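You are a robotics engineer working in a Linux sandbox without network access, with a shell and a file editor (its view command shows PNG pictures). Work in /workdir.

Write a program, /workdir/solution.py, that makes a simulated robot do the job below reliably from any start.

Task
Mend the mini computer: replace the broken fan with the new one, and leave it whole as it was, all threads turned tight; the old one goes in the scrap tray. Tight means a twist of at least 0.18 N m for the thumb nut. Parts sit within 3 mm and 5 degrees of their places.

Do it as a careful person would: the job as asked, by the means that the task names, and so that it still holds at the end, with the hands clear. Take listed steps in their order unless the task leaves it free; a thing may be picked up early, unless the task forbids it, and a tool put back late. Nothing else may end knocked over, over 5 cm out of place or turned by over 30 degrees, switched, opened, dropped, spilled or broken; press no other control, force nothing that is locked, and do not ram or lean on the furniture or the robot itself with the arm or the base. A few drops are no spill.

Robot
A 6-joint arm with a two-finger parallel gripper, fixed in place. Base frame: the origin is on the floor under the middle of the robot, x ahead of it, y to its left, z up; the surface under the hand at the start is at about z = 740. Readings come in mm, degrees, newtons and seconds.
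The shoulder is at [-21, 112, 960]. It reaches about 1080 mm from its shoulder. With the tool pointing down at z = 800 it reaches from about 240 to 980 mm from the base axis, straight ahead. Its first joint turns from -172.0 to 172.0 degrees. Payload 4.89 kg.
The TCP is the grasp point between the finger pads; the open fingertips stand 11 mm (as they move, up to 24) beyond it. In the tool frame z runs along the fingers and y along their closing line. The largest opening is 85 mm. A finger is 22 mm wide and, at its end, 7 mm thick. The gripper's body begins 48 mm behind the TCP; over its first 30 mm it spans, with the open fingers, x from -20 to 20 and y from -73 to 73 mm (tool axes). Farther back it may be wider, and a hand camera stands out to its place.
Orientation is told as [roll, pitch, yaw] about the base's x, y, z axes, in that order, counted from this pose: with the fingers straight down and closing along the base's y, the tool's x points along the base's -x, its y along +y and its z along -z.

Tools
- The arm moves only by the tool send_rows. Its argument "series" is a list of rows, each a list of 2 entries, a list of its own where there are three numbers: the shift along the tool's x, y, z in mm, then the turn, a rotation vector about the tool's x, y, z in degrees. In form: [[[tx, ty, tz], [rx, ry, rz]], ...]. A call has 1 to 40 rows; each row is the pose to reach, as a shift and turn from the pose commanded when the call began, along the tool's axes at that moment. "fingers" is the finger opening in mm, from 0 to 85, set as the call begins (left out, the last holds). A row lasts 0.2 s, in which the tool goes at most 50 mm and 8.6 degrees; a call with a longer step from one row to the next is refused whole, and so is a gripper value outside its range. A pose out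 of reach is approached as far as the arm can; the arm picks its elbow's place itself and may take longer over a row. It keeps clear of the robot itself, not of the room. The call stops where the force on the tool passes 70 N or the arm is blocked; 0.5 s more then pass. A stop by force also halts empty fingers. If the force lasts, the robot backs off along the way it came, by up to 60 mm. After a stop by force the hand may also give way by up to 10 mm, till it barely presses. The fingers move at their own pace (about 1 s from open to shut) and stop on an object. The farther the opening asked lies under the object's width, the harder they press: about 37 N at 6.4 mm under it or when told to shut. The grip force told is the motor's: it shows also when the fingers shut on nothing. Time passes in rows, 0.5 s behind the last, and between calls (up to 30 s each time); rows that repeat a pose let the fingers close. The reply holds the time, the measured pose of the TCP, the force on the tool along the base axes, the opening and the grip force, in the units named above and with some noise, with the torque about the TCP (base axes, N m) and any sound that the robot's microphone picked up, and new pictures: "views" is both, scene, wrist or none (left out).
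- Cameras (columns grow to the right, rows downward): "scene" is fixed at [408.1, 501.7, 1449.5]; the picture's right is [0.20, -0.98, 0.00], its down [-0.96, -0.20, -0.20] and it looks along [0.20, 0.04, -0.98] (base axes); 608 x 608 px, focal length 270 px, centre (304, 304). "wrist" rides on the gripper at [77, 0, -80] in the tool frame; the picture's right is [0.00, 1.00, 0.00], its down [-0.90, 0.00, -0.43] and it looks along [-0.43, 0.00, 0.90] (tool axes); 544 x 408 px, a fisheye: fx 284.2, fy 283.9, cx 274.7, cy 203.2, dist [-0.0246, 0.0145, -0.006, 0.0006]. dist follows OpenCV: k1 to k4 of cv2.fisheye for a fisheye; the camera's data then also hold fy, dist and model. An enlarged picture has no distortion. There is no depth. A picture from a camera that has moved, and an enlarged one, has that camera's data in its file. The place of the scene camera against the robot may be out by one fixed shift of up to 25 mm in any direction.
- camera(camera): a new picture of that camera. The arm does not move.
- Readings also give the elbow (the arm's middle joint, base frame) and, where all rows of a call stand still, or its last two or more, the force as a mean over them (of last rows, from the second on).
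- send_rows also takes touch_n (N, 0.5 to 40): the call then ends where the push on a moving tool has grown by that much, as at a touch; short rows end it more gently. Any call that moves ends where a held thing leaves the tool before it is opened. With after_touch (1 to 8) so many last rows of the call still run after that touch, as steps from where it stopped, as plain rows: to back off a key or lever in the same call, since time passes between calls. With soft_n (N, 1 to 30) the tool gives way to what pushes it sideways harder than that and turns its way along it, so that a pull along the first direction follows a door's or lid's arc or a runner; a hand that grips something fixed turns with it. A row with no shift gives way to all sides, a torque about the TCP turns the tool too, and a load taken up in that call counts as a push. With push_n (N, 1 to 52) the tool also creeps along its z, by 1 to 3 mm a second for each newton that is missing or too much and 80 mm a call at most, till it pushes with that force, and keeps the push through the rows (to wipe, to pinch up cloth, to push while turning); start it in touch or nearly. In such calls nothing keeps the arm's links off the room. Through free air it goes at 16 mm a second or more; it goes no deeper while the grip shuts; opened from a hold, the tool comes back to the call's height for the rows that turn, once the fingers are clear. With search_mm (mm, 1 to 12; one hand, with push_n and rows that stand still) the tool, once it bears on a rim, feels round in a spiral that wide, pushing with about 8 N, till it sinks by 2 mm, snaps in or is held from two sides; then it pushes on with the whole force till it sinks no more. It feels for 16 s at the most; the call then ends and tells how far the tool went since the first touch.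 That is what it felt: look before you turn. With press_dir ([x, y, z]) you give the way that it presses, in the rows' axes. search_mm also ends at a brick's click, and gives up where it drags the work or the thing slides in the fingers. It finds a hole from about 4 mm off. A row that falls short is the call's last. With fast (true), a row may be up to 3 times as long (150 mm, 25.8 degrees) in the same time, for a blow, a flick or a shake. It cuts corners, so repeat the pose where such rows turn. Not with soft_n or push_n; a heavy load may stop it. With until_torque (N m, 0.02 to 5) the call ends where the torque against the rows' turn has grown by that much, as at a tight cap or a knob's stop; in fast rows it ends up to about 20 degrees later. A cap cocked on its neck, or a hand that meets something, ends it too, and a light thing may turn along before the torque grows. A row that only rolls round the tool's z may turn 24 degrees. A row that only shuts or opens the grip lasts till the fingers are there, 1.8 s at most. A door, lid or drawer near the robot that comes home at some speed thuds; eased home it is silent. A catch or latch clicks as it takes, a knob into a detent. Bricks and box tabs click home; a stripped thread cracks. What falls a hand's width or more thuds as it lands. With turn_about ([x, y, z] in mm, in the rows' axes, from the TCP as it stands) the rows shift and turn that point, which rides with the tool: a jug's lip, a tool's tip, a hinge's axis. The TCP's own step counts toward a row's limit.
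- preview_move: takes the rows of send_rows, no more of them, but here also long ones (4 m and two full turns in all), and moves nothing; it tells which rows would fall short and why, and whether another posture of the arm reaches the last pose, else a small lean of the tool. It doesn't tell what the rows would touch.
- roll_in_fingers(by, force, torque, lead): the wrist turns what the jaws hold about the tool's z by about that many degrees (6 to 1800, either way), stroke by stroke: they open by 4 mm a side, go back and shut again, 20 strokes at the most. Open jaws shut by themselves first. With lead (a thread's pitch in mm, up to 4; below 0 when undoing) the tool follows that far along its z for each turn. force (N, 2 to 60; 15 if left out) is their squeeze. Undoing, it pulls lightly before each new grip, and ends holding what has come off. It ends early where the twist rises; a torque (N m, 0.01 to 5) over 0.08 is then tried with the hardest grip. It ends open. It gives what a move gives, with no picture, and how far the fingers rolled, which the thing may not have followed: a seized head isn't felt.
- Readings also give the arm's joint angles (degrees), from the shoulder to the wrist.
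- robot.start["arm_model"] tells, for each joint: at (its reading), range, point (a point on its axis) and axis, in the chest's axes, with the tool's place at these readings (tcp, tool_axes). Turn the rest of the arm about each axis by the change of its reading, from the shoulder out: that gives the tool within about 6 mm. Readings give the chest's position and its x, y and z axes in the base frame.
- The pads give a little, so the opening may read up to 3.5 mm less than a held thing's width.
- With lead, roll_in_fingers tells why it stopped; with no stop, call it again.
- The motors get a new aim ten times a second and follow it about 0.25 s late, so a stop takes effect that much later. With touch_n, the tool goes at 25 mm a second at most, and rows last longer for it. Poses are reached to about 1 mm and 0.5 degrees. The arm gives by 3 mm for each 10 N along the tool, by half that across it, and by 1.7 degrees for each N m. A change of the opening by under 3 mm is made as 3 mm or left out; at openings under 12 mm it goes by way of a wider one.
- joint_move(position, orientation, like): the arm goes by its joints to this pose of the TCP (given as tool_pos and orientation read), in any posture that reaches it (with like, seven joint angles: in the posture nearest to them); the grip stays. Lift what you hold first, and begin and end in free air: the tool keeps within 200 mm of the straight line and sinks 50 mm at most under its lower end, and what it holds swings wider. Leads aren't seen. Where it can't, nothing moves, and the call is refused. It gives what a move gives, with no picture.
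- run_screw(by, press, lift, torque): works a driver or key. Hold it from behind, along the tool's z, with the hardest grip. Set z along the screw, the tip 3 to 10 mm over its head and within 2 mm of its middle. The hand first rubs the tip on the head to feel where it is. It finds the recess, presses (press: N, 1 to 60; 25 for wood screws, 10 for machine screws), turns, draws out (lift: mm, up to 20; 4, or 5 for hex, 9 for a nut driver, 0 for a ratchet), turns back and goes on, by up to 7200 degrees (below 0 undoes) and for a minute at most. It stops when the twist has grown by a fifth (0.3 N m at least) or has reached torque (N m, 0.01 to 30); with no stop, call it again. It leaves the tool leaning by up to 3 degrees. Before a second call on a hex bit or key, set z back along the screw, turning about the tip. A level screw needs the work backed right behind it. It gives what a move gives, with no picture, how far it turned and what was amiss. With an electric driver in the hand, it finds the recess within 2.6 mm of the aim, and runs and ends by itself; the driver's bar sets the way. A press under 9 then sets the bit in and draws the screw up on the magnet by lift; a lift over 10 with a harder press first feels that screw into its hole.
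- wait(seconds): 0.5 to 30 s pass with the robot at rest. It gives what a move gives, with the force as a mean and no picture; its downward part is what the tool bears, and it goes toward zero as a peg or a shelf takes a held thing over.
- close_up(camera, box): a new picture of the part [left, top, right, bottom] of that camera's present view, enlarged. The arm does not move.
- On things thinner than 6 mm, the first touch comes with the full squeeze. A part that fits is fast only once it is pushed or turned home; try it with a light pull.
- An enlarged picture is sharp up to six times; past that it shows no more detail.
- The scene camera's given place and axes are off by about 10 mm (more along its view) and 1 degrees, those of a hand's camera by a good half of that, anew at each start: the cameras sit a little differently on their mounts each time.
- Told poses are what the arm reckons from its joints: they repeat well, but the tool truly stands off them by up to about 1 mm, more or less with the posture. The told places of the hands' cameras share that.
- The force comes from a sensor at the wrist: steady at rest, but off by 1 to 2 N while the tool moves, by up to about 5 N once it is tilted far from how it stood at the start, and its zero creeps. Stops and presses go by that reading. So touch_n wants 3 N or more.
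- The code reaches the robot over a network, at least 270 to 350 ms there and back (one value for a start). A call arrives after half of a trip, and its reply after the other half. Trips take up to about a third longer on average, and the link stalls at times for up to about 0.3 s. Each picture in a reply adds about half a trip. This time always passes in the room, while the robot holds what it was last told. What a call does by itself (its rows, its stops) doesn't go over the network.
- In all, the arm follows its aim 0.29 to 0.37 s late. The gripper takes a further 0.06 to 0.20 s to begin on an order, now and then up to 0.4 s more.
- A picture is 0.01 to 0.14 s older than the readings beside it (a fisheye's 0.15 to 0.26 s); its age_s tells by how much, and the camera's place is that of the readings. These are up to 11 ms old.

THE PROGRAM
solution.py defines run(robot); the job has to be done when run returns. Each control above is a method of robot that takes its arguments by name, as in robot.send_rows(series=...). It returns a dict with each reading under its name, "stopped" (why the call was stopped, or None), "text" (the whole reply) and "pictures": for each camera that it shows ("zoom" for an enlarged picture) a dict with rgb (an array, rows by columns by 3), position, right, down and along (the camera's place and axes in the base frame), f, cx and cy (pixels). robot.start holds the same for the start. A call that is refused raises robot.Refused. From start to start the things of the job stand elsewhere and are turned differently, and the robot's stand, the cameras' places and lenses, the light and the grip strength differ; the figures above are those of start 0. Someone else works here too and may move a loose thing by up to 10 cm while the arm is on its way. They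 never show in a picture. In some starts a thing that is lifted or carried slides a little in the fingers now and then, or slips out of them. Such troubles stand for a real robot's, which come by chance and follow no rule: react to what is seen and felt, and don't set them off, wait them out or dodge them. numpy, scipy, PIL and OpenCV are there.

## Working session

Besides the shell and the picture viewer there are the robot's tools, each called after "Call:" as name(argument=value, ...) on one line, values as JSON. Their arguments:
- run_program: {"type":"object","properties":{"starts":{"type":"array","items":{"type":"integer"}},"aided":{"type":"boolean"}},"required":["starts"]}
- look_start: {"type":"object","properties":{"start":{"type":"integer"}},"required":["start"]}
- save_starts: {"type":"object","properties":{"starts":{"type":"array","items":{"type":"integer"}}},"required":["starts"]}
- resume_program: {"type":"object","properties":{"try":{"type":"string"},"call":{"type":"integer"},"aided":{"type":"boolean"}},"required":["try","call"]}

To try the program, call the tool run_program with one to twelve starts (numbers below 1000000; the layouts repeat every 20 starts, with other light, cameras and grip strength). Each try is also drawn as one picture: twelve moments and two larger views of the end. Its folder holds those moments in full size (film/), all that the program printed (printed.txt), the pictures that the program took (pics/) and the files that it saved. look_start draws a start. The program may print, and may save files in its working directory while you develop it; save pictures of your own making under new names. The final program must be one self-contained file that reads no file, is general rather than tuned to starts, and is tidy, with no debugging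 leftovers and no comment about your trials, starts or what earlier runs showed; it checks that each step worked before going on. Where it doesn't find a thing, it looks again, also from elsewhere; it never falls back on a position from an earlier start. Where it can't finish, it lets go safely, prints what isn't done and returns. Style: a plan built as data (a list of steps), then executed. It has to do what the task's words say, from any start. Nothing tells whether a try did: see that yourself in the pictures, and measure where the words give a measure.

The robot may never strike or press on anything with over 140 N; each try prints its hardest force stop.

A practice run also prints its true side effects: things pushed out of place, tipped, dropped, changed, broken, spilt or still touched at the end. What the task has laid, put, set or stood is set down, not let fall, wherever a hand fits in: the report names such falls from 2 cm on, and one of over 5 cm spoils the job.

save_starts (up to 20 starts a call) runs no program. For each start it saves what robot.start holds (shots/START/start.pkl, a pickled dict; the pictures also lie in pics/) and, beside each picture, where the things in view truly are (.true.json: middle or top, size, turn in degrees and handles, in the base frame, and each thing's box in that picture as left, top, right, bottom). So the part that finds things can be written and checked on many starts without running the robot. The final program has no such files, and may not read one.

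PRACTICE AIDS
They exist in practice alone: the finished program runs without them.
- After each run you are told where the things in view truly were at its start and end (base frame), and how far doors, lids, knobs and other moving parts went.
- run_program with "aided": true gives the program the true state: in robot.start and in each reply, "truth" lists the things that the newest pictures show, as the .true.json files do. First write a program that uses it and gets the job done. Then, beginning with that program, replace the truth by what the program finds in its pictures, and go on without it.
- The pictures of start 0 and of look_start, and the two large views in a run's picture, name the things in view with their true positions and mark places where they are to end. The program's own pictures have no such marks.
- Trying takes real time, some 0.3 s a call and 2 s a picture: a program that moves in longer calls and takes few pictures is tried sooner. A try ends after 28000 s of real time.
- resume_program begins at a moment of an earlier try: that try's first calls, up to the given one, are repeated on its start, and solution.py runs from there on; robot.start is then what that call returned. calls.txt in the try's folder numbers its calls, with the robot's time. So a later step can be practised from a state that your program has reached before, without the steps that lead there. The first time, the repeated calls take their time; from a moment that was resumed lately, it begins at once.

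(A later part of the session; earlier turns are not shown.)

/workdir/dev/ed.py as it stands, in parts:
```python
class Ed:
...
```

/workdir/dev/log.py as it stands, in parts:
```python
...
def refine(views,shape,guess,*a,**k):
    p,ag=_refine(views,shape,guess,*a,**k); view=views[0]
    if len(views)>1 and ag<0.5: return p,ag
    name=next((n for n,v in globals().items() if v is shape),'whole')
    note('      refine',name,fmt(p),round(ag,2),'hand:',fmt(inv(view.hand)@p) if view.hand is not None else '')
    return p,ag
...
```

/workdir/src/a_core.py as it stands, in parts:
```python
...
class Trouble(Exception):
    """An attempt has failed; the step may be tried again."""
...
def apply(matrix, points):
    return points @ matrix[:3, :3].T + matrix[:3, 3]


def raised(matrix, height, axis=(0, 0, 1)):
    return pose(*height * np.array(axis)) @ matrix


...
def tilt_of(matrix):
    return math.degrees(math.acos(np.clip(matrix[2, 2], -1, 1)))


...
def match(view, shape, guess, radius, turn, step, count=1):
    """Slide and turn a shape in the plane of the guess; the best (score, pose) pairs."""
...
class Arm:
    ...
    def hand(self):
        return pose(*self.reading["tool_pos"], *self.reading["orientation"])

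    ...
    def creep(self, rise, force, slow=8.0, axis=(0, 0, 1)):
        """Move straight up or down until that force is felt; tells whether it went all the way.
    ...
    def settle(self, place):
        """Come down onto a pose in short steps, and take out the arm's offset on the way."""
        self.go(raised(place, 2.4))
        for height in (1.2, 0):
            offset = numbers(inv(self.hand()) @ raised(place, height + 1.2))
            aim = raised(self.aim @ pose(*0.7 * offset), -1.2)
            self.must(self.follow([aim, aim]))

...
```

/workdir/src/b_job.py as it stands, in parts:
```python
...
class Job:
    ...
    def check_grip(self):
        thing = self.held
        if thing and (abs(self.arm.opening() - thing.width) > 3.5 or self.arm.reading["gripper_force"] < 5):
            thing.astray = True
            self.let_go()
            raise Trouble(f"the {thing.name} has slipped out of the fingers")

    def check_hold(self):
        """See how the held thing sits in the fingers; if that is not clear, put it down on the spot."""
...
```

```bash
cd /workdir && sed -n 1,420p src/b_job.py
```

```text
# ---------------------------------------------------------------------------------------- bench

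def turned_like(place, model, thing):
    """Of the poses in which a thing looks the same, the one that is turned most like another."""
    turn = yaw_of(model) - yaw_of(place)
    return place @ pose(yaw=turn - wrap(turn, thing.shape.symmetry))


def lane_for(thing):
    """How far from the middle of the case a thing passes in front of it."""
    return -(CASE.corners[:, 0].max() + 2 * MARGIN + thing.shape.radius)


class Ground:
    """Where the mat round the computer, and the bench in front of it, have been seen bare."""
    STEP, HALF = 3.0, 115

    def __init__(self, centre):
        self.centre, self.grid = centre, plane_grid(centre, self.HALF, self.STEP)
        self.local = apply(inv(centre), self.grid)[..., :2]
        self.bare = np.zeros(self.grid.shape[:2], bool)
        self.hues = None

    def update(self, view, bodies):
        colours = np.log(view.sample(view.project(self.grid)) + 4)
        hues = colours - colours.mean(2, keepdims=True)
        seen = view.shows(self.grid.reshape(-1, 3), bodies).reshape(self.bare.shape)
        if self.hues is None:
            mat, bench = (np.median(hues[seen & part], 0) for part in
                          (np.abs(np.abs(self.local).max(2) - 115) < 15, self.local[..., 0] < -220))
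            self.hues = np.linspace(mat, bench, 5)
        self.bare[seen] = norm(hues[seen, None] - self.hues, axis=2).min(1) < 0.15

    def covered(self, shape, place, margin):
        local = apply(inv(place), self.grid)[..., :2]
        return (np.abs(local) < np.abs(shape.corners[:, :2]).max(0) + margin).all(2)

    def spot(self, thing, taken, side):
        """The nearest bare place for a thing and the fingers, to that side of the way into the case."""
        free = self.bare & (side * self.local[..., 1] > 45)
        for other, place in taken:
            free &= ~self.covered(other.shape, place, 8)
        length, width = np.abs(thing.shape.corners[:, :2]).max(0) + (5, 17)
        footprint = np.ones([2 * math.ceil(half / self.STEP) + 1 for half in (length, width)], np.uint8)
        fits = cv2.erode(free.astype(np.uint8), footprint, borderValue=0) > 0
        if not fits.any():
            return None
        ways = np.abs(self.local[fits] - (lane_for(thing), 0)) @ (2, 1)
        return self.centre @ pose(*self.local[fits][ways.argmin()])


# ------------------------------------------------------------------------------------------ job

LYING = (3, 3, 0.03, 0.02, 0.02, 5)     # doubts about the pose of a thing that lies flat,
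HELD = (3, 0.7, 3, 1.5, 5, 2)           # of one in the fingers,
FREE = (5, 5, 5, 2, 2, 3)               # of one that leans, or is seen with a camera not yet calibrated,
FALLEN = (8, 8, 8, 10, 10, 8)           # and of one that has fallen


class Job:
    """The things of the job, and the steps that deal with them."""

    def __init__(self, robot):
        self.arm, self.bench, self.ground = Arm(robot), BENCH_Z, None
        self.case, self.tray = Thing("computer", CASE), Thing("scrap tray", TRAY)
        self.old_fan = Thing("broken fan", OLD_FAN, pose(z=18), 50, 5.5, 12, 3.5)
        self.new_fan = Thing("new fan", NEW_FAN, pose(z=18), 50, 5.5, 12, 3.5)
        self.duct = Thing("air duct", DUCT, pose(22.75, 0, 18), 59, 6, 32, 15.5)
        self.caddy = Thing("drive caddy", CADDY, pose(z=36.4, yaw=90), 54, 5, 24, 28)
        self.brace = Thing("brace", BRACE, pose(z=48.4, yaw=90), 18, 1.7, 44, 16)
        self.nuts = [Thing(f"{name} thumb nut", NUT, pose(0, s * STUD_Y, 56.4), 25, 4, 0, 8)
                     for s, name in zip(SIDES, ("right", "left"))]
        self.covers = [self.duct, self.caddy, self.brace]
        self.things = [self.case, self.tray, self.old_fan, self.new_fan, *self.covers, *self.nuts]
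        for part in (self.old_fan, *self.covers, *self.nuts):
            part.seated = True
        self.held, self.in_hand = None, None

    # -- what is where

    def put_case(self, place):
        self.case.pose = levelled(place, self.bench)
        for thing in self.things:
            if thing.seated:
                thing.pose = raised(self.case.pose @ thing.seat, PITCH * thing.turns)

    def standing(self, *besides):
        return [thing for thing in self.things
                if thing.pose is not None and thing is not self.held and thing not in besides]

    def bodies(self, *besides):
        """What may hide something from the camera."""
        bodies = [(thing.shape.solids, thing.pose, 0.7) for thing in self.standing(*besides)]
        if self.held and self.held not in besides:
            bodies.append((self.held.shape.solids, self.arm.hand() @ self.in_hand, 1.5))
        return bodies

    def clearance(self, hand, opening, *besides):
        """The room between the hand at that pose and the things that stand about."""
        solids = [*hand_solids(opening), CAMERA_BODY]
        tips = apply(hand, np.concatenate([solid.corners for solid in solids]))
        room = [30.0 if tips[:, 2].min() > self.bench + 1 else -5.0]
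        for thing in self.standing(*besides):
            if norm((thing.pose - hand)[:2, 3]) < thing.shape.radius + 130:
                rim = apply(inv(hand) @ thing.pose, np.r_[thing.shape.points, thing.shape.corners])
                room += [solid.distance(rim).min() for solid in solids]
                room += [solid.distance(apply(inv(thing.pose), tips)).min() for solid in thing.shape.solids]
        return min(room)

    def hovering(self, hands, gap=GAP):
        """Each pose of the hand, at the least height at which it and its load clear what is under them."""
        soles = np.concatenate([solid.sole() for solid in hand_solids(self.held.width)]
                               + [apply(self.in_hand, solid.sole()) for solid in self.held.shape.solids])
        for hand in hands:
            points = apply(hand, soles)
            lift = self.bench - points[:, 2].min()
            for thing in self.standing():
                local = apply(inv(thing.pose), points)
                for solid in thing.shape.solids:
                    lift = np.max(solid.high - local[solid.covers(local, MARGIN), 2], initial=lift)
            yield raised(hand, lift + gap)

    def in_tray(self, thing):
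        place = inv(self.tray.pose) @ thing.pose
        return (np.abs(place[:3, 3]) < (45, 35, 7)).all() and tilt_of(place) < 5

    # -- looking

    def sight(self, view, thing, guess, radius, doubt=LYING, turn=15.0):
        """The pose of a thing that lies near the guess, or None."""
        step = max(0.8, 1.2 / view.scale(guess[:3, 3]), thing.shape.radius / 80)
        _, place = match(view, thing.shape, guess, radius, turn, step)[0]
        bodies = self.bodies(thing)
        place, agreement = refine([view], thing.shape, place, doubt, bodies)
        return place if agreement > 0.55 and has_tint(view, thing.shape, place, bodies) else None

    def spot(self, view, thing, shape, around, radius, doubt=LYING):
        """The pose of a thing that lies anywhere in the plane of a pose, or None."""
        step = max(1.2 / view.scale(around[:3, 3]), shape.radius / 35)
        bodies = self.bodies(thing)
        twins = [other.pose[:3, 3] for other in self.standing(thing) if other.shape is shape]
        best = 0.55, None
        for _, place in match(view, shape, around, radius, 180, step, 6):
            if thing is not self.case and place[0, 3] > self.case.pose[0, 3] + 150:
                continue                    # the leaflet behind the mat shows the parts
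            place, agreement = refine([view], shape, place, doubt, bodies, 2 * step)
            if (agreement > best[0] and has_tint(view, shape, place, bodies)
                    and all(norm(place[:3, 3] - twin) > 15 for twin in twins)):
                best = agreement, place
        return best[1]

    def overlook(self, x, y, height=260.0, yaw=0.0):
        """The whole view from above a place on the bench, and that place."""
        self.rise()
        self.arm.go(self.arm.within_reach(pose(x, y, self.bench + height, yaw=yaw) @ pose(x=-50)),
                    **({} if self.held else {"fingers": 85}))
        view = self.arm.look()
        if self.ground:
            self.ground.update(view, self.bodies())
        return view, pose(x, y, self.bench)

    def search(self, thing):
        """Look for a loose thing from above: where it was last, and then all round the computer."""
        x, y = self.case.pose[:2, 3]
        lookouts = [(x - 60, y + 170, 0), (x - 180, y - 120, 0), (x - 40, y + 250, 60), (x - 40, y - 150, -60),
                    (x - 220, y + 200, 0), (x - 260, y - 250, 0)]
        last, thing.pose = thing.pose, None
        if last is not None:
            lookouts.insert(0, (*last[:2, 3], 0))
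        for x, y, yaw in lookouts:
            view, around = self.overlook(x, y, 140 if self.held or thing.shape is NUT else 220, yaw)
            place = self.spot(view, thing, thing.shape, around, 200)
            if place is not None:
                thing.pose, thing.astray = place if last is None else turned_like(place, last, thing), False
                return
        thing.pose, thing.astray = last, last is not None
        raise Trouble(f"the {thing.name} is not to be seen")

    def find_astray(self, thing):
        """Find how a thing lies that has fallen or been left askew, from two sides at a time."""
        shape, last, bodies = thing.shape, thing.pose, self.bodies(thing)
        step = max(1.0, shape.radius / 35)
        guesses = [levelled(last, z) @ pose(roll=roll, pitch=pitch)
                   for z in np.arange(self.bench, last[2, 3] + 12, 10)
                   for roll in range(-40, 41, 20) for pitch in range(-36, 37, 9)]
        guesses = [guess for guess in guesses if apply(guess, shape.corners)[:, 2].min() > self.bench - 8]
        for yaws in ((0, 70), (-70, 130)):
            views = [self.overlook(*last[:2, 3], 130, yaw)[0] for yaw in yaws]
            matches = [match(view, shape, guess, 40, 25, step)[0] for view in views for guess in guesses]
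            matches.sort(key=lambda pair: -pair[0])
            best = 0.55, None
            for _, place in matches[:30]:
                for reach in (8, 3):
                    place, agreement = refine(views, shape, place, FALLEN, bodies, reach)
                if agreement > best[0] and any(has_tint(view, shape, place, bodies) for view in views):
                    best = agreement, place
            if best[1] is not None:
                flat = np.abs(apply(best[1], shape.solids[0].sole())[:, 2] - self.bench).max() < 2.5
                thing.pose, thing.astray = levelled(best[1], self.bench) if flat else best[1], False
                return
        self.search(thing)

    def locate(self, thing):
        """Take a close look at a thing from where the hand is; tells whether it was there."""
        subject = self.case if thing.seated else thing
        view = self.arm.look(apply(subject.pose, subject.shape.corners), 14)
        place = self.sight(view, subject, subject.pose, 14, LYING if tilt_of(subject.pose) < 0.1 else FREE)
        if place is None:
            return False
        if subject is self.case:
            self.put_case(place)
        if thing.seated:
            view = self.arm.look(apply(thing.pose, thing.shape.corners), 8)
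            place = self.sight(view, thing, thing.pose, 3)
            if place is None or norm((place - thing.pose)[:3, 3]) > 2.5:
                return False
        thing.pose = place
        return True

    def locate_case(self):
        """Find the case from where the hand is, or else from above."""
        if not self.locate(self.case):
            view, around = self.overlook(*self.case.pose[:2, 3], 140)
            place = self.spot(view, self.case, CASE, around, 120)
            if place is not None:
                self.put_case(place)
            raise Trouble("the computer is not where it was")

    def confirm(self, thing):
        """See that a thing lies where it has just been let go."""
        if not self.locate(thing):
            thing.seated, thing.astray = False, True
            raise Trouble(f"the {thing.name} does not lie where it was put")

    # -- gripping

    def rise(self, height=None):
        """Go straight up: to the height for travel, if no other is given."""
        arm = self.arm
        for _ in range(4):
            left = (height or self.bench + TRAVEL) - arm.aim[2, 3]
            if left < 1 or arm.creep(left, 5, slow=4 if self.held else 0):
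                return
            self.check_grip()
            arm.aim = arm.hand()
        raise Stuck("the hand is caught on something")

    def travel(self, place, **options):
        """Go to the height for travel, and there over that pose of the hand."""
        self.rise()
        self.arm.go(self.arm.within_reach(levelled(place, self.bench + TRAVEL)), **options)

    def check_grip(self):
        thing = self.held
        if thing and (abs(self.arm.opening() - thing.width) > 3.5 or self.arm.reading["gripper_force"] < 5):
            thing.astray = True
            self.let_go()
            raise Trouble(f"the {thing.name} has slipped out of the fingers")

    def check_hold(self):
        """See how the held thing sits in the fingers; if that is not clear, put it down on the spot."""
        self.check_grip()
        thing, hand = self.held, self.arm.hand()
        view = self.arm.look(apply(hand @ self.in_hand, thing.shape.corners), 5)
        doubt, turn = ((*HELD[:5], 8), 15) if thing.shape is NUT else (HELD, 2)
        best = 0.55, None
        for sunk, pitch in itertools.product((0, -3, -6, -9, 3), (0, 6, -6, 14, -14)):
            _, place = match(view, thing.shape, hand @ self.in_hand @ pose(z=sunk, pitch=pitch), 8, turn, 0.8)[0]
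            place, agreement = refine([view], thing.shape, place, doubt)
            if agreement > best[0]:
                best = agreement, place
            if agreement > 0.78:
                break
        if best[1] is None:
            self.abandon()
            raise Trouble(f"the {thing.name} sat askew in the fingers")
        self.in_hand = inv(hand) @ best[1]
        if math.radians(tilt_of(self.in_hand)) * thing.shape.radius < 0.4:
            square = hand @ levelled(self.in_hand, self.in_hand[2, 3])
            self.in_hand = inv(hand) @ refine([view], thing.shape, square, (1, 1, 1, 0.02, 0.02, 1), reach=1)[0]

    def roomiest(self, hands, room_at, wrist):
        """Of the poses that leave the fingers enough room, the one with the last joint nearest that angle."""
        hands = [hand for hand in hands if abs(self.arm.wrist(hand)) < self.arm.wrist_range] or hands
        rooms = [room_at(hand) for hand in hands]
        return min(((hand, room) for hand, room in zip(hands, rooms) if room > max(rooms) - 0.5),
                   key=lambda pair: abs(self.arm.wrist(pair[0]) - wrist))

    def grasp_for(self, thing, wrist):
        """The hand's pose and opening for gripping a thing, in its middle if there is room; or None."""
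        height = thing.grip_height + finger_reach(thing.width)
        pitches = (1, 0.5, 0) if tilt_of(thing.pose) > 10 else (1,)
        shifts = dict.fromkeys(share * thing.grip_range for share in (0, 0.5, -0.5, 1, -1))
        for higher, share, shift, opening in itertools.product((0, 3), pitches, shifts,
                                                               (thing.opening, thing.width + 5)):
            def room_at(hand):
                return min(3, self.clearance(hand, thing.width, thing),
                           *(self.clearance(raised(hand, back, thing.pose[:3, 2]), opening, thing)
                             for back in (0, 12, 26)))

            hands = [thing.pose @ pose(yaw=yaw) @ pose(shift, 0, height + higher)
                     for yaw in range(0, 360, min(180, thing.shape.symmetry))]
            hands = [self.arm.within_reach(hand @ pose(pitch=(share - 1) * numbers(hand)[4])) for hand in hands]
            hand, room = self.roomiest(hands, room_at, wrist)
            if room > 0.8:
                return hand, opening
        return None

    def make_room(self, thing):
        """Draw a thing away from what stands beside it, with the shut fingers on its top."""
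        arm = self.arm
        grip = thing.pose @ pose(z=thing.grip_height + finger_reach(thing.width))
        shift = max((pose(x, y) for x, y in disc(25, sides=8)),
                    key=lambda shift: self.clearance(levelled(shift @ grip, grip[2, 3]), thing.opening, thing))
        touch = pose(*apply(thing.pose, np.array([0, 0, thing.shape.height])) + (0, 0, finger_reach(4)))
        self.travel(touch, fingers=4)
        arm.go(arm.within_reach(raised(touch, 20)))
        if not arm.creep(-26, 3, slow=12):
            arm.follow([raised(arm.aim, -1.5)])
            arm.follow([pose(*share * shift[:3, 3]) @ arm.aim for share in np.arange(1, 7) / 6], touch_n=6)
            thing.pose = shift @ thing.pose
        thing.astray = True
        raise Trouble(f"the {thing.name} had no room for the fingers round it")

    def take(self, thing, wrist=0.0):
        """Find a thing and close the fingers on it."""
        arm = self.arm
        if thing.astray:
            self.find_astray(thing)
        grasp, opening = self.grasp_for(thing, wrist) or (pose(*thing.pose[:3, 3]), thing.opening)
        self.travel(grasp, fingers=opening)
        if not self.locate(thing):
            if thing.seated:
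                self.locate_case()
            elif tilt_of(thing.pose) < 0.1:
                self.search(thing)
            else:
                thing.astray = True
            raise Trouble(f"the {thing.name} was not where it had been")
        grasp, opening = self.grasp_for(thing, wrist) or self.make_room(thing)
        above = raised(grasp, 26, thing.pose[:3, 2])
        if norm(arm.way(arm.aim, grasp)[3:]) > 15 or abs(arm.opening() - opening) > 2:
            arm.go(raised(above, max(0, arm.aim[2, 3] - above[2, 3])), fingers=opening)
        arm.settle(above)
        arm.must(arm.creep(-26, 4, slow=3, axis=thing.pose[:3, 2]))
        arm.grip(thing.width - 10)
        if abs(arm.opening() - thing.width) > 2.5:
            arm.grip(opening)
            raise Trouble(f"the fingers have not closed on the {thing.name}")
        turn = round(yaw_of(inv(thing.pose) @ grasp) / 30) * 30
        x, _, z, _, pitch, _ = numbers(inv(arm.hand()) @ thing.pose @ pose(yaw=turn))
        self.held, self.in_hand = thing, pose(x, 0, z, pitch=pitch) @ pose(yaw=turn if thing in self.covers else 0)

    def work_loose(self, thing):
        """Lift a part by a few mm; if it holds, twist it to and fro, for a hard pull would lift the case."""
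        arm = self.arm
        start, idle = arm.aim, min(arm.force(), 1.0)
        for twist in (0, 1.5, -1.5, 2, -2, 2.5, -2.5, 3, -3):
            arm.must(arm.follow([raised(start, 3) @ pose(yaw=twist)] * 2))
            if arm.force() > idle - 3.5:
                arm.must(arm.follow([raised(start, 4.5)] * 2))
                if arm.force() > idle - 3.5:
                    return
        arm.follow([start] * 2)
        self.let_go()
        raise Trouble(f"the {thing.name} does not come loose")

    def pick_up(self, thing):
        """Get a thing into the fingers and lift it just clear."""
        if self.held is not thing:
            self.take(thing)
        if thing.seated:
            self.work_loose(thing)
            thing.seated = False
        self.rise(next(self.hovering([self.arm.aim]))[2, 3])
        self.check_hold()

    def let_go(self):
        thing, self.held = self.held, None
        thing.pose = self.arm.hand() @ self.in_hand
        self.arm.grip(thing.opening)
        self.rise()

    def abandon(self):
        """Lower the held thing onto whatever is under it, and let go."""
        arm = self.arm
        arm.creep(self.bench + finger_reach(self.held.width) - 3 - arm.aim[2, 3], 3, slow=20)
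        self.held.astray = True
        self.let_go()

    # -- carrying

    def facing(self, place, wrist=None, period=None):
        """Of the poses of the held thing that are as good as this one, that which suits the hand best."""
        thing, arm = self.held, self.arm
        hands = [place @ pose(yaw=yaw) @ inv(self.in_hand) for yaw in range(0, 360, period or thing.shape.symmetry)]
        hand, _ = self.roomiest(hands, lambda hand: min(6, self.clearance(hand, thing.opening, thing)),
                                arm.wrist(arm.aim) if wrist is None else wrist)
        return hand @ self.in_hand

    def route(self, place):
        """The hand's poses on the held thing's way, which leaves and enters the case lengthwise at its front."""
        arm, frame = self.arm, self.case.pose
        start, end = ((inv(frame) @ there)[:2, 3] for there in (arm.aim @ self.in_hand, place))
        lane = min(lane_for(self.held), start[0], end[0])
        corners = [] if norm(end - start) < 40 else [start, end]
        if corners and abs(end[1] - start[1]) > 30:
            corners[1:1] = (lane, start[1]), (lane, end[1])
        stops = [arm.aim, *(frame @ pose(x, y, yaw=yaw_of(self.in_hand)) @ inv(self.in_hand) for x, y in corners),
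                 place @ inv(self.in_hand)]
        hands = [arm.aim]
        for first, second in zip(stops, stops[1:]):
            change = arm.way(first, second)
            rows = math.ceil(max(norm(change[:2]) / 5, norm(change[3:]) / min(8, 300 / self.held.shape.radius)))
            hands += [pose(*numbers(first) + change * (row + 1) / rows) for row in range(rows)]
        return [hands[0], *map(arm.within_reach, hands[1:])]

    def carry(self, place):
```

```bash
cd /workdir && sed -n 420,900p src/b_job.py; cat src/c_run.py
```

```text
    def carry(self, place):
        """Take the held thing to just over a pose, slowly and low, so that it cannot fall far."""
        arm = self.arm
        for gap in (GAP, GAP + 10, GAP + 25):
            path = list(self.hovering(self.route(place), gap))
            self.rise(path[0][2, 3])
            lowest = np.array([arm.aim[2, 3], *(hand[2, 3] for hand in path[1:])])
            near = [norm((hand - path[-1])[:2, 3]) < 50 for hand in path]
            lowest[near] = np.maximum(lowest[near], (place @ inv(self.in_hand))[2, 3] + GAP)
            apart = np.abs(np.arange(len(path)) - np.arange(len(path))[:, None])
            heights = (lowest - 15 * np.maximum(apart - 1, 0)).max(1)
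            path = [raised(hand, height - hand[2, 3]) for hand, height in zip(path, heights)]
            if arm.glide(path[1:] + path[-1:], touch_n=3.5):
                return self.check_grip()
            self.check_hold()
        raise Trouble(f"something is in the way of the {self.held.name}")

    def set_down(self, place):
        """Lower the held thing onto a free level place, and let go when it is borne."""
        arm, thing = self.arm, self.held
        self.carry(place)
        height = (place @ inv(self.in_hand))[2, 3]
        touched = not arm.creep(height - 5 - arm.aim[2, 3], 3, slow=14)
        self.check_grip()
        if not touched or arm.hand()[2, 3] > height + 7:
            self.ground.bare &= ~self.ground.covered(thing.shape, place, 0)
            raise Trouble(f"the {thing.name} has not come down where it should")
        self.let_go()
        thing.pose = levelled(thing.pose, place[2, 3])
        self.confirm(thing)

    def park(self, thing):
        """Set the held thing down away from the tray, leaving the nearer places to what comes off later."""
        side = -np.sign((inv(self.case.pose) @ self.tray.pose)[1, 3])
        coming = [part for part in self.covers if part.seated]
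        for side, parts in ((side, coming), (side, []), (-side, [])):
            taken = [(other, other.pose) for other in self.standing() if not other.seated]
            for part in (*parts, thing):
                place = self.ground.spot(part, taken, side)
                if place is None:
                    break
                taken.append((part, place))
            else:
                return self.set_down(self.facing(levelled(place, self.bench), 0, min(180, thing.shape.symmetry)))
        raise Stuck(f"there is no room on the bench for the {thing.name}")

    # -- the steps

    def find_computer(self):
        whole = assembled([*self.covers, *self.nuts])
        for x, y in ((650, 250), (650, 0), (600, 480), (650, -250), (450, 250), (450, -150)):
            view, around = self.overlook(x, y, 280)
            for error in (0, 12, -12):
                place = self.spot(view, self.case, whole, raised(around, error), 200, FREE)
                if place is not None:
                    return self.put_case(place)
        raise Trouble("the computer is not to be seen")

    def fit_mount(self, views, whole, radius, errors):
        """Correct the camera's place on the hand, and that of the case; gives how many views were of use."""
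        arm, sightings = self.arm, []
        for view in views:
            view.camera = view.hand @ arm.mount
            _, place = max((match(view, whole, raised(self.case.pose, error), radius, 3, 1 + radius / 30)[0]
                            for error in errors), key=lambda pair: pair[0])
            for reach in (4, 2):
                place, agreement = refine([view], whole, place, FREE, reach=reach)
            if agreement > 0.65:
                points = whole.points[view.shows(apply(place, whole.points), [(whole.solids, place, -0.25)])]
                sightings.append((view, points, view.project(apply(place, points))))

        def residuals(values):
            mount, place = arm.mount @ pose(*values[:6]), self.case.pose @ pose(*values[6:8], yaw=values[8])
            return np.concatenate([(view.project(apply(place, points), view.hand @ mount) - pixels).ravel()
                                   for view, points, pixels in sightings])

        if len(sightings) < 2:
            return 0
        values = solve(residuals, np.zeros(9), np.array([8, 8, 8, 2, 2, 2, 20, 20, 5.0]), 3.0)
        if np.median(np.abs(residuals(values))) > 2:
            return 0
        arm.mount = arm.mount @ pose(*values[:6])
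        self.put_case(self.case.pose @ pose(*values[6:8], yaw=values[8]))
        return len(sightings)

    def calibrate(self):
        """Find how the camera really sits on the hand, from views of the computer from all sides."""
        arm, whole = self.arm, assembled([*self.covers, *self.nuts])
        views = []
        for x, y, z, yaw in ((-30, 0, 200, 0), (30, 40, 130, -90), (-10, -50, 130, -10),
                             (30, -30, 130, 80), (0, 30, 150, 165)):
            arm.go(pose(x, y, z) @ pose(*self.case.pose[:3, 3], yaw=yaw), fingers=85)
            views.append(arm.look(apply(self.case.pose, whole.corners), 14))
        self.fit_mount(views, whole, 36, range(-24, 25, 4))
        if self.fit_mount(views, whole, 4, [0]) < 4:
            self.find_computer()
            raise Trouble("the views of the computer do not agree")

    def feel_height(self):
        """Touch the brace with shut fingers: the pictures cannot tell the camera's height on the hand."""
        arm, top = self.arm, self.brace.pose @ pose(z=BRACE.height)
        touch = pose(*top[:2, 3], top[2, 3] + finger_reach(4), yaw=yaw_of(self.case.pose))
        self.travel(touch, fingers=4)
        arm.go(raised(touch, 7))
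        if arm.creep(-14, 3, slow=14):
            raise Trouble("the brace was not felt")
        arm.follow([raised(arm.aim, -1.2)] * 2)
        error = arm.hand()[2, 3] - finger_reach(arm.opening()) - top[2, 3]
        self.bench += error
        arm.mount = raised(arm.mount, error)
        self.put_case(self.case.pose)

    def survey(self):
        """See where the bench is bare, and find the tray and the new fan."""
        self.ground = Ground(self.case.pose)
        x, y = self.case.pose[:2, 3]
        for ahead, side in ((-170, -150), (-10, 170)):
            view, around = self.overlook(x + ahead, y + side, 220)
            for thing in (self.tray, self.new_fan):
                if thing.pose is None:
                    thing.pose = self.spot(view, thing, thing.shape, around, 200)
        for thing in (self.tray, self.new_fan):
            if thing.pose is None:
                self.search(thing)

    def is_fast(self, idle):
        """Whether the held part stands a light pull; if it does not, the hand stays a little higher."""
        arm, start = self.arm, self.arm.aim
        for height in np.arange(1, 5) * 0.95:
            arm.follow([raised(start, height)] * 2)
            if arm.force() < idle - 1.6:
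                arm.follow([start])
                return True
        return False

    def undo(self, nut):
        """Turn a nut until it comes off its stud."""
        arm = self.arm
        if self.held is not nut:
            self.take(nut, 157)
        for _ in range(14):
            idle, stroke = arm.force(), arm.stroke(1)
            if stroke:
                arm.must(arm.spin(stroke, PITCH * stroke / 360, fingers=nut.width - 10))
                nut.turns += stroke / 360
                if nut.turns > 4.5 and not self.is_fast(idle):
                    return
            arm.must(arm.spin(arm.stroke(-1), fingers=nut.opening))
        raise Stuck(f"the {nut.name} does not come off")

    def lay_aside(self, thing):
        if thing.shape is NUT and thing.seated:
            self.undo(thing)
            thing.seated = False
        self.pick_up(thing)
        self.park(thing)

    def scrap(self, fan):
        if fan.astray:
            self.find_astray(fan)
        if self.held or not self.in_tray(fan):
            self.pick_up(fan)
            inside = inv(self.tray.pose) @ self.facing(self.tray.pose @ pose(z=4), 0)
            self.carry(raised(self.tray.pose @ inside, TRAY.height - 4))
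            if not self.locate(self.tray):
                self.search(self.tray)
                raise Trouble("the tray was not where it had been")
            self.set_down(self.tray.pose @ inside)
        if not self.in_tray(fan):
            raise Trouble("the broken fan is not in the tray")

    def bring_over_seat(self, thing, wrist=None):
        """Fetch a part, and hold it just over what will guide it into its seat."""
        self.pick_up(thing)
        if abs(self.in_hand[0, 3]) > 8 or tilt_of(self.in_hand) > 6:
            self.park(thing)
            self.pick_up(thing)
        period = 360 if thing in self.covers else None
        seat = inv(self.case.pose) @ self.facing(self.case.pose @ thing.seat, wrist, period)
        self.carry(self.case.pose @ seat)
        self.locate_case()
        self.check_hold()
        self.arm.settle(raised(self.case.pose @ seat @ inv(self.in_hand), thing.lead_in + 2))

    def over_seat(self):
        """How high the held part is over its seat."""
        return (self.arm.hand() @ self.in_hand - self.case.pose @ self.held.seat)[2, 3]

    def snap_in(self, thing):
        """Push a part home into its clips."""
        arm, idle = self.arm, self.arm.force()
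        arm.creep(-15, 28, slow=15)
        snapped = arm.heard("snap")
        arm.follow([raised(arm.aim, arm.hand()[2, 3] - arm.aim[2, 3])] * 2)
        if not (snapped or self.is_fast(min(idle, arm.force()))):
            raise Trouble(f"the {thing.name} has not snapped in")

    def install(self, thing):
        """Lower a part into its seat; a light push helps it along its guides."""
        self.bring_over_seat(thing)
        near = 3 if thing is self.duct else 1
        for force in (3, 5, 7):
            self.arm.creep(-self.over_seat() - 3, force, slow=40)
            self.check_grip()
            if self.over_seat() > near:
                self.check_hold()
            if not near < self.over_seat() < thing.lead_in - 2:
                break
        if self.over_seat() > near:
            raise Trouble(f"the {thing.name} stopped {self.over_seat():.1f} mm over its seat")
        if thing is self.duct:
            self.snap_in(thing)
        self.let_go()
        thing.seated = True
        self.put_case(self.case.pose)
        self.confirm(thing)

    def start_thread(self, nut):
        """Set a nut on its stud, and turn it under a light push until it hangs there."""
        arm = self.arm
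        self.bring_over_seat(nut, -157)
        idle = arm.force()
        met = not arm.creep(-7, 3)
        self.check_grip()
        if not met:
            raise Trouble(f"the {nut.name} has not met its stud")
        stroke = arm.stroke(-1)
        arm.follow([raised(arm.aim, -1.5)])
        free = arm.spin(stroke, PITCH * stroke / 360, until_torque=2 * SNUG)
        arm.follow([raised(arm.aim, 1.5)])
        if not self.is_fast(idle):
            raise Trouble(f"the {nut.name} has not caught its thread")
        nut.seated, nut.turns = True, nut.lead_in / PITCH - 2
        if not free:
            self.undo(nut)
            nut.seated = False
            raise Trouble(f"the {nut.name} was cocked on its thread")

    def screw_on(self, nut):
        """Run a nut down its stud until it is snug."""
        arm = self.arm
        if not nut.seated:
            self.start_thread(nut)
        elif self.held is not nut:
            self.take(nut, -157)
        arm.grip(nut.opening)
        arm.go(pose(*(self.case.pose @ nut.seat)[:2, 3], arm.aim[2, 3], yaw=yaw_of(arm.aim)))
        for _ in range(12):
            if arm.stroke(1):
                arm.must(arm.spin(arm.stroke(1), fingers=nut.opening))
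            before, stroke = arm.reading["joint angles"][-1], arm.stroke(-1)
            free = arm.spin(stroke, PITCH * max(stroke / 360, -nut.turns), 24 if nut.turns > 1.2 else 12,
                            fingers=nut.width - 10, until_torque=SNUG)
            nut.turns = max(0, nut.turns - (arm.reading["joint angles"][-1] - before) / 360)
            if not free and nut.turns < 1:
                nut.turns = 0
                self.let_go()
                return self.put_case(self.case.pose)
        raise Stuck(f"the {nut.name} does not run down its thread")

    def tighten(self, nut):
        """Turn a snug nut on in small steps; the pads may slide round it until they lie on its flats."""
        arm = self.arm
        self.rise()
        idle, twists, most = arm.twist(), [0, 0], 0
        self.take(nut, -60)
        arm.grip(0)
        while most < TIGHT and len(twists) < 50:
            arm.must(arm.follow([arm.aim @ pose(yaw=-2.5)] * 2))
            twists.append(arm.twist() - idle)
            most = max(most, np.mean(twists[-3:]))
        self.let_go()
        self.put_case(self.case.pose)
        if most < 0.8 * TIGHT:
            raise Trouble(f"the {nut.name} has taken only {most:.2f} N m")
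        print(f"The {nut.name} is tightened to {most:.2f} N m.")

    def inspect(self):
        """Look the finished work over."""
        view, _ = self.overlook(*self.case.pose[:2, 3], 130)
        for part in (*self.covers[1:], *self.nuts):
            place = self.sight(view, part, part.pose, 4)
            if place is None or norm((place - part.pose)[:3, 3]) > 3:
                raise Trouble(f"the {part.name} is not seen in its place")

    def withdraw(self):
        self.rise()
        self.arm.go(pose(*self.case.pose[:2, 3] - (200, 0), self.bench + 250), fingers=85)

    def give_up(self):
        """Put down what is held, and take the hand away."""
        if self.held:
            self.abandon()
        self.rise()


# ----------------------------------------------------------------------------------------- plan

def plan_for(job):
    """The steps in their order: what each is called, what does it, and to what."""
    return [
        ("find the computer", job.find_computer),
        ("calibrate the camera", job.calibrate),
        ("feel the height of the computer", job.feel_height),
        ("find the scrap tray and the new fan", job.survey),
        *[(f"take off the {part.name}", job.lay_aside, part) for part in (*job.nuts, *job.covers[::-1])],
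        ("put the broken fan in the scrap tray", job.scrap, job.old_fan),
        *[(f"fit the {part.name}", job.install, part) for part in (job.new_fan, *job.covers)],
        *[(f"screw on the {nut.name}", job.screw_on, nut) for nut in job.nuts],
        *[(f"tighten the {nut.name}", job.tighten, nut) for nut in job.nuts],
        ("take the hand away", job.withdraw),
    ]


def attempt(robot, name, step, *things):
    """Do a step, trying again after trouble; tells whether it is done."""
    for _ in range(ATTEMPTS):
        try:
            step(*things)
            return True
        except (Trouble, robot.Refused) as trouble:
            print(f"Trying to {name}: {trouble}.")
        except Stuck as trouble:
            print(f"Cannot {name}: {trouble}.")
            break
    return False


def run(robot):
    job = Job(robot)
    plan = plan_for(job)
    for number, step in enumerate(plan):
        if not attempt(robot, *step):
            attempt(robot, "let go", job.give_up)
            print("Not done:", "; ".join(name for name, *_ in plan[number:]) + ".")
            return
    print("The computer is mended.")
```

```bash
cd /workdir && cat dev/ed.py && cat dev/astray.py && cat dev/resid.py && cat dev/log.py && cat dev/r5.py && cat dev/off.py && cat dev/drop.py && cat dev/lg2.sh && ls runs | tail -5
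```

```text
class Ed:
    def __init__(s,f): s.f='/workdir/src/'+f; s.s=open(s.f).read()
    def __call__(s,a,b):
        assert s.s.count(a)==1,(s.s.count(a),a)
        s.s=s.s.replace(a,b); open(s.f,'w').write(s.s)
    def between(s,a,b,new):
        i=s.s.index(a); j=s.s.index(b,i) if b else len(s.s); s.s=s.s[:i]+new+s.s[j:]; open(s.f,'w').write(s.s)
import sys,re,glob,math
for f in sorted(sum([glob.glob(f'/workdir/runs/{a}_start*/log.txt') for a in sys.argv[1:]],[])):
    true={}; n=0; ags=[]
    for l in open(f):
        m=re.match(r' *(\d+) t',l)
        if m: n=int(m[1])
        m=re.match(r' +true (.*) \((.*)\) (\S+) (\S+)',l)
        if m: true[m[1].split()[-1] if 'fan' not in m[1] else m[1]]=(eval(m[2]),m[3],m[4])
        if l.startswith('===== astray'): ags=[]
        m=re.match(r' +refine \w+ \[.*?\] ([\d.]+)',l)
        if m: ags.append(float(m[1]))
        m=re.match(r'ASTRAY (.*?) \[(.*?)\] tilt (\S+) centre \[(.*)\] cpu (.*)',l)
        if m:
            t=true.get(m[1].split()[-1] if 'fan' not in m[1] else m[1]); c=[float(x) for x in m[4].split()]; p=eval(m[2])
            print(f.split('/')[-2][4:],n,m[1][:8],'z',round(p[2]-740),'rp',round(p[3]),round(p[4]),'true tilt',t and t[2],'err',t and round(math.dist(c,t[0]),1),'ag',max(ags or [0]),'cpu',m[5])
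import sys,re; sys.path.insert(0,'/workdir/dev')
import off; from off import *
name=sys.argv[1]; sh=getattr(off,name); sp=float(sys.argv[2])
tags=[]
for k,(o,z) in enumerate(sh.lines):
    for i,(a,b) in enumerate(zip(o,np.roll(o,-1,0))):
        tags+=[(k,i%2 if len(o)==4 else 0)]*max(1,round(norm(b-a)/sp))
tags=np.array(tags); R={}
for run in sorted(glob.glob('/workdir/runs/022_start*')):
    run=run.split('/')[-1]; V=views(run); n=0; done=set()
    for l in open(f'/workdir/runs/{run}/log.txt'):
        m=re.match(r' *(\d+) t',l)
        if m: n=int(m[1])
        m=re.match(r' +refine (\w+) (\[.*?\]) ([\d.]+) hand: (\[.*\])',l)
        if m and m[1]==name and float(m[3])>0.62 and n in V and n not in done:
            done.add(n); v=V[n]; p=pose(*eval(m[2])); kind='wide' if 'dist' in v.lens else 'held' if eval(m[4])[2]>-45 else 'close'
            P=apply(p,sh.points); s=v.shows(P,[(sh.solids,p,-0.25)]); sc=v.scale(p[:3,3])
            T=sh.tangents[s]; px,ac,cl=v.edges(P[s],T@p[:3,:3].T,max(2,.8*sc)); u=v.project(P[s])
            out=v.project(apply(p,sh.points[s]+np.c_[T[:,1],-T[:,0],0*T[:,0]]))-u
            r=((px-u)*ac).sum(1); mm=r/(out*ac).sum(1); ok=cl&(np.abs(r)<max(.9,sh.blur*sc))
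            for t,a,b,c in zip(tags[s],mm,ok,cl): R.setdefault((tuple(t),kind),[]).append((a if c else np.nan,b))
for t in sorted({k[0] for k in R}):
    print([int(x) for x in t],'z',sh.lines[t[0]][1],*[f"{k}: n{len(R[t,k])} out{np.nanmedian(np.array(R[t,k])[:,0]):+.2f} ok{np.array(R[t,k])[:,1].mean():.2f} " for k in('close','held','wide') if (t,k) in R])
# ---- development logging
import pickle as _pk, base64 as _b64, zlib as _z, traceback as _tb
_LOG=open('log.txt','w'); _SEEN=set(); _N=[0]; _TRUTH=[None]; _STEP=[0]
def note(*a): print(*a,file=_LOG,flush=True)
def fmt(p): return None if p is None else np.round(numbers(p),2).tolist()
class Spy:
    def __init__(s,r): s.r=r; s.start=r.start; s.Refused=r.Refused
    def __getattr__(s,name):
        def call(**k):
            rep=getattr(s.r,name)(**k); _N[0]+=1
            if rep.get('truth'): _TRUTH[0]=rep['truth']
            kk={a:(len(b) if a=='series' else b) for a,b in k.items()}
            if 'series' in k: kk['end']=np.round(np.ravel(k['series'][-1]),1).tolist()
            heard=[l for l in rep['text'].split('\n') if l.startswith('heard')]
            note(f"{_N[0]:4d} t{rep.get('clock')} {name} {kk} -> p{rep.get('tool_pos')} o{rep.get('orientation')} F{rep.get('mean force',rep.get('contact_force'))} T{rep.get('torque')} w{rep.get('grip_width')} g{rep.get('gripper_force')} j{rep.get('joint angles',[0])[-1]}",*heard,(rep['stopped'] or '')[:70])
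            return rep
        return call
_look=Arm.look
def look(self,*a,**k):
    v=_look(self,*a,**k); lens={a:b for a,b in v.lens.items() if a!='rgb'}
    with open('views.pkl','ab') as f: _pk.dump(dict(n=_N[0],lens=lens,jpg=cv2.imencode('.jpg',v.lens['rgb'],[1,95])[1],camera=v.camera,hand=v.hand,opening=v.opening,truth=_TRUTH[0]),f)
    for t in _TRUTH[0] or []:
        if 'centre' in t:
            k=(t['name'],tuple(t['centre']),t['yaw'],t['tilt'])
            if k not in _SEEN: _SEEN.add(k); note('        true',*k)
    _TRUTH[0]=None
    return v
Arm.look=look
_refine=refine
def refine(views,shape,guess,*a,**k):
    p,ag=_refine(views,shape,guess,*a,**k); view=views[0]
    if len(views)>1 and ag<0.5: return p,ag
    name=next((n for n,v in globals().items() if v is shape),'whole')
    note('      refine',name,fmt(p),round(ag,2),'hand:',fmt(inv(view.hand)@p) if view.hand is not None else '')
    return p,ag
def save_state(job,tag):
    d=dict(bench=job.bench,mount=job.arm.mount,aim=job.arm.aim,lens={**job.arm.lens,'rgb':np.zeros((408,544,1),np.uint8)},model=job.arm.robot.start['arm_model'],
           things=[(t.pose,t.seated,t.turns,t.astray) for t in job.things],held=job.things.index(job.held) if job.held else None,in_hand=job.in_hand,
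           mat=job.ground and (job.ground.centre,job.ground.bare,job.ground.hues),n=_N[0],step=_STEP[0])
    open(f'state_{_N[0]}.pkl','wb').write(_z.compress(_pk.dumps(d)))
    note('=====',tag,'state',_N[0],'mount',fmt(job.arm.mount),'bench',round(job.bench,2),'case',fmt(job.case.pose))
def load_state(robot):
    d=_pk.loads(_z.decompress(_b64.b64decode(STATE))); _N[0]=d['n']; _STEP[0]=d.get('step',0)
    robot.start={**robot.start,'arm_model':d['model'],'pictures':{'wrist':d['lens']}}
    job=Job(robot); job.bench=d['bench']; job.arm.mount=d['mount']; job.arm.aim=d['aim']
    for t,(t.pose,t.seated,t.turns,t.astray) in zip(job.things,d['things']): pass
    job.held=None if d['held'] is None else job.things[d['held']]; job.in_hand=d['in_hand']
    if d['mat']: job.ground=Ground(d['mat'][0]); job.ground.bare,job.ground.hues=d['mat'][1:]
    return job
def do(job,steps):
    for f,*a in steps:
        for k in range(3):
            try: f(*a); break
            except Trouble as e:
                print('trouble',f.__name__,[x.name for x in a],e); note('TROUBLE',e)
        else: return False
        save_state(job,f.__name__+' '+' '.join(x.name for x in a)); print(f.__name__,[x.name for x in a],_N[0],job.arm.reading['clock'])
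    return True
_follow=Arm.follow
def follow(self,path,**k):
    ok=_follow(self,path,**k)
    if ok: note('          err',np.round(numbers(self.hand())[:3]-self.aim[:3,3],2).tolist(),np.round(numbers(inv(self.aim)@self.hand())[3:],2).tolist())
    return ok
Arm.follow=follow

_fa=Job.find_astray
def find_astray(self,thing):
    import time
    save_state(self,'astray '+thing.name); t=time.process_time()
    try: _fa(self,thing)
    finally: note('ASTRAY',thing.name,fmt(thing.pose),'tilt',round(tilt_of(thing.pose),1),'centre',np.round(apply(thing.pose,np.array([0,0,thing.shape.height/2])),1),'cpu',round(time.process_time()-t,1))
Job.find_astray=find_astray
_attempt=attempt
def attempt(robot,name,step,*things):
    note('#####',name)
    def logged(*a):
        try: step(*a)
        except Exception as e:
            note('TROUBLE',repr(e)); print('  call',_N[0],end=' ')
            if not isinstance(e,(Trouble,Stuck,robot.Refused)): note(_tb.format_exc())
            raise
    ok=_attempt(robot,name,logged,*things)
    if ok:
        _STEP[0]+=1; save_state(step.__self__,name)
    return ok
_run=run
def run(robot):
    if 'STATE' not in globals(): return _run(Spy(robot))
    robot=Spy(robot); job=load_state(robot)
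    for step in plan_for(job)[_STEP[0]:globals().get('UNTIL')]:
        if not attempt(robot,*step): print('FAILED'); return
    print('done')
import sys,time,pickle,json,glob,os,zlib
src=''.join(open(f).read() for f in sorted(glob.glob('/workdir/src/[a-z]_*.py')))
exec(compile(src,'sol','exec'))
from view import mont
def fmt(p): return None if p is None else np.round(numbers(p),2).tolist()
def views(run):
    out={}
    with open(f'/workdir/runs/{run}/views.pkl','rb') as f:
        while True:
            try: d=pickle.load(f)
            except EOFError: return out
            v=View({**d['lens'],'rgb':cv2.imdecode(d['jpg'],1)},d['camera'],d['hand'],d['opening']); v.truth=d['truth']; out[d['n']]=v
def state(run,n): return pickle.loads(zlib.decompress(open(f'/workdir/runs/{run}/state_{n}.pkl','rb').read()))
def draw(v,shape=None,place=None,bodies=(),im=None,col=(0,255,255)):
    if im is None: im=v.lens['rgb'][...,::-1].copy(); im=(255*(im/255.)**0.7).astype(np.uint8)
    if shape is None: return im
    P=apply(place,shape.points); s=v.shows(P,[*bodies,(shape.solids,place,-0.25)])
    for u,k in zip(v.project(P),s):
        if k: cv2.circle(im,(int(round(u[0])),int(round(u[1]))),1,col,-1)
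    return im
class R: Refused=Exception
def job(s=0):
    r=R(); r.start=pickle.load(open(f'/workdir/shots/{s}/start.pkl','rb')); return Job(r)

# ---- development: let go on purpose, to exercise the recovery
import random as _rnd
_DROPPED=set(); _carry=Job.carry; _glide=Arm.glide; _JOB=[None]
def carry(self,place):
    _JOB[0]=self; return _carry(self,place)
Job.carry=carry
def glide(self,path,**k):
    job=_JOB[0]
    if k.get('touch_n')==3.5 and _STEP[0] not in _DROPPED and len(path)>15:
        _DROPPED.add(_STEP[0])
        if _rnd.random()<(P_NUT if job.held.shape is NUT else P_DROP):
            n=_rnd.randrange(min(len(path),45)) if _rnd.random()<0.6 else _rnd.randrange(len(path))
            if not _glide(self,path[:n+1],**k): return False
            note('DROP',job.held.name,'row',n,'of',len(path),fmt(inv(job.case.pose)@self.hand()@job.in_hand)); print('drop',job.held.name,n,len(path),'call',_N[0])
            self.follow([self.aim],fingers=job.held.width+6); self.follow([self.aim],fingers=job.held.width-10)
            return False
    return _glide(self,path,**k)
Arm.glide=glide
P_DROP,P_NUT=0.6,0.0
#!/bin/bash
/workdir/dev/lg.sh $1 $2 $3 400 | sed "s/ T\[[^]]*\]//; s/stopped in row \([0-9]*\): the force.*/STOP\1/; s/stopped in row \([0-9]*\): the held.*/LEFT\1/; s/, 'end': \[[^]]*\]//; s/tNone //; s/'touch_n'/touch/; s/{'box.*//" | awk '/refine/{match($0,/\] [0-9.]+ hand/); if (substr($0,RSTART+2,RLENGTH-7)+0<MIN) next} {print}' MIN=${4:-0.5} | cut -c1-175
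022_start26
022_start27
022_start28
022_start29
022_start30
```

```bash
cd /workdir && cat > /tmp/e1.py <<'EOF'
import sys; sys.path.insert(0,'/workdir/dev')
from ed import Ed
e=Ed('b_job.py')
e('''        _, place = match(view, thing.shape, guess, radius, turn, step)[0]
        bodies = self.bodies(thing)
        place, agreement = refine([view], thing.shape, place, doubt, bodies)
        return place''','''        starts = [guess, *(place for _, place in match(view, thing.shape, guess, radius, turn, step, 2))]
        bodies = self.bodies(thing)
        place, agreement = max((refine([view], thing.shape, start, doubt, bodies) for start in starts),
                               key=lambda pair: pair[1])
        return place''')
e('''        height = (place @ inv(self.in_hand))[2, 3]
        touched = not arm.creep(height - 5 - arm.aim[2, 3], 3, slow=14)
        self.check_grip()
        if not touched or arm.hand()[2, 3] > height + 7:
''','''        touched = not arm.creep(place[2, 3] - self.underside() - 5, 3, slow=14)
        self.check_grip()
        if self.underside() > place[2, 3] + 5:
            self.check_hold()
        if not touched or self.underside() > place[2, 3] + 7:
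''')
e('''    def in_tray(self, thing):''','''    def underside(self):
        """The height of the held thing's lowest corner."""
        return apply(self.arm.hand() @ self.in_hand, self.held.shape.corners)[:, 2].min()

    def held_askew(self):
        return abs(self.in_hand[0, 3]) > 8 or tilt_of(self.in_hand) > 6

    def in_tray(self, thing):''')
e('''        if abs(self.in_hand[0, 3]) > 8 or tilt_of(self.in_hand) > 6:
            self.park''','''        if self.held_askew():
            self.park''')
e('''        self.check_hold()
        self.arm.settle(raised(self.case''','''        self.check_hold()
        if self.held_askew():
            raise Trouble(f"the {thing.name} has slid in the fingers")
        self.arm.settle(raised(self.case''')
e('''        best = 0.55, None
        for sunk, pitch in itertools.product((0, -3, -6, -9, 3), (0, 6, -6, 14, -14)):''','''        best = 0.6, None
        for sunk, pitch in itertools.product((0, -3, -6, -9, 3), (0, 6, -6, 14, -14, 24, -24)):''')
e("match(view, shape, guess, 40, 25, step)","match(view, shape, guess, 70, 45, step)")
EOF
python3 /tmp/e1.py; (python3 dev/resid.py CADDY 4; echo; python3 dev/resid.py OLD_FAN 3; echo; python3 dev/resid.py NEW_FAN 3; echo;  python3 dev/resid.py BRACE 4; echo; python3 dev/resid.py DUCT 4; echo; python3 dev/resid.py NUT 2) 2>&1
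```

```text
[0, 0] z 3.4 close: n3178 out-0.26 ok0.55  held: n1550 out-0.14 ok0.80  wide: n699 out-0.10 ok0.86 
[0, 1] z 3.4 close: n1285 out+0.00 ok0.91  held: n944 out+0.05 ok0.97  wide: n318 out+0.12 ok0.97 
[1, 0] z 11.8 close: n1938 out-0.31 ok0.47  held: n1063 out-0.16 ok0.57  wide: n456 out-1.31 ok0.39 
[1, 1] z 11.8 close: n1326 out+0.07 ok0.95  held: n1066 out-0.04 ok0.85  wide: n312 out+0.64 ok0.59 
[2, 0] z 11.8 close: n1632 out+0.03 ok1.00  held: n1312 out+0.06 ok0.99  wide: n384 out+0.25 ok0.66 
[2, 1] z 11.8 close: n306 out+0.02 ok0.97  held: n246 out-0.02 ok0.80  wide: n72 out+0.09 ok1.00 
[3, 0] z 11.8 close: n1632 out+0.04 ok0.99  held: n1312 out+0.05 ok0.99  wide: n384 out+0.36 ok0.97 
[3, 1] z 11.8 close: n306 out+0.01 ok0.96  held: n246 out-0.03 ok0.85  wide: n72 out+0.21 ok1.00 
[4, 0] z 12 close: n1224 out-0.05 ok0.86  held: n984 out-0.01 ok0.95  wide: n288 out-0.62 ok0.60 
[5, 0] z 12 close: n1224 out-0.17 ok0.85  held: n890 out-0.18 ok0.97  wide: n288 out-0.85 ok0.71 

[0, 0] z 15 close: n782 out-0.10 ok0.82  held: n410 out-0.03 ok0.93  wide: n204 out+0.03 ok0.90 
[0, 1] z 15 close: n782 out-0.11 ok0.87  held: n782 out-0.01 ok0.99  wide: n204 out-0.05 ok0.93 
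[1, 0] z 0 wide: n102 out-0.46 ok0.89 
[1, 1] z 0 close: n391 out-0.30 ok0.39  held: n391 out-0.44 ok0.32  wide: n102 out-0.72 ok0.51 
[2, 0] z 15 close: n828 out+0.06 ok0.97  held: n828 out+0.10 ok0.87  wide: n216 out-0.05 ok0.97 

[0, 0] z 15 close: n782 out-0.14 ok0.76  held: n462 out-0.00 ok0.85  wide: n510 out+0.04 ok0.85 
[0, 1] z 15 close: n782 out-0.20 ok0.54  held: n952 out-0.01 ok0.98  wide: n510 out+0.10 ok0.75 
[1, 0] z 0 close: n68 out+0.03 ok1.00  wide: n221 out-0.51 ok0.90 
[1, 1] z 0 close: n323 out-0.01 ok0.97  held: n476 out-0.14 ok0.65  wide: n255 out-0.32 ok0.78 
[2, 0] z 15 close: n828 out+0.08 ok0.71  held: n1008 out+0.20 ok0.49  wide: n540 out+0.23 ok0.67 

[0, 0] z 8 close: n4306 out-0.07 ok0.89  held: n2734 out-0.02 ok0.95  wide: n1117 out-0.06 ok0.99 
[0, 1] z 8 close: n420 out-0.08 ok0.81  held: n228 out-0.03 ok0.85  wide: n111 out-0.08 ok0.95 
[1, 0] z 0 close: n1198 out+0.02 ok0.97  held: n83 out+0.04 ok0.98  wide: n559 out-0.38 ok0.92 
[1, 1] z 0 close: n92 out-0.01 ok0.71  held: n36 out-0.01 ok0.61  wide: n8 out+0.11 ok0.75 
[2, 0] z 8 close: n1296 out+0.19 ok0.48  held: n1037 out+0.13 ok0.47  wide: n336 out-0.33 ok0.93 
[3, 0] z 8 close: n1283 out+0.08 ok0.76  held: n1006 out+0.01 ok0.98  wide: n336 out-0.44 ok0.93 

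[0, 0] z 18 close: n2340 out-0.02 ok0.94  held: n1596 out-0.01 ok0.99  wide: n260 out+0.04 ok1.00 
[0, 1] z 18 close: n1350 out+0.01 ok0.98  held: n1230 out+0.01 ok0.96  wide: n150 out+0.10 ok1.00 
[1, 0] z 0 wide: n130 out-0.19 ok1.00 
[1, 1] z 0 close: n600 out-0.08 ok0.95  held: n585 out-0.05 ok0.96 
[2, 0] z 18 close: n90 out-0.04 ok1.00  held: n82 out+0.04 ok1.00  wide: n10 out-0.27 ok1.00 
[2, 1] z 18 close: n810 out+0.01 ok1.00  held: n738 out+0.03 ok1.00  wide: n90 out-0.11 ok1.00 
[3, 0] z 18 close: n90 out-0.04 ok1.00  held: n82 out+0.04 ok1.00  wide: n10 out-0.13 ok1.00 
[3, 1] z 18 close: n810 out+0.02 ok1.00  held: n738 out+0.02 ok1.00  wide: n90 out-0.11 ok1.00 
[4, 0] z 18 close: n90 out-0.06 ok1.00  held: n82 out+0.03 ok0.99  wide: n10 out-0.10 ok1.00 
[4, 1] z 18 close: n810 out+0.01 ok1.00  held: n738 out+0.02 ok1.00  wide: n90 out-0.12 ok1.00 
[5, 0] z 18 close: n90 out-0.04 ok1.00  held: n82 out+0.02 ok0.99  wide: n10 out-0.23 ok1.00 
[5, 1] z 18 close: n810 out+0.01 ok1.00  held: n738 out+0.01 ok1.00  wide: n90 out-0.13 ok1.00 

[0, 0] z 14 close: n2880 out+0.05 ok0.96  held: n1763 out-0.01 ok0.96 
[1, 0] z 4 close: n1381 out+0.03 ok0.95  held: n877 out-0.00 ok0.94 
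[2, 0] z 14 close: n1920 out+0.06 ok0.99  held: n1440 out+0.06 ok1.00 
```

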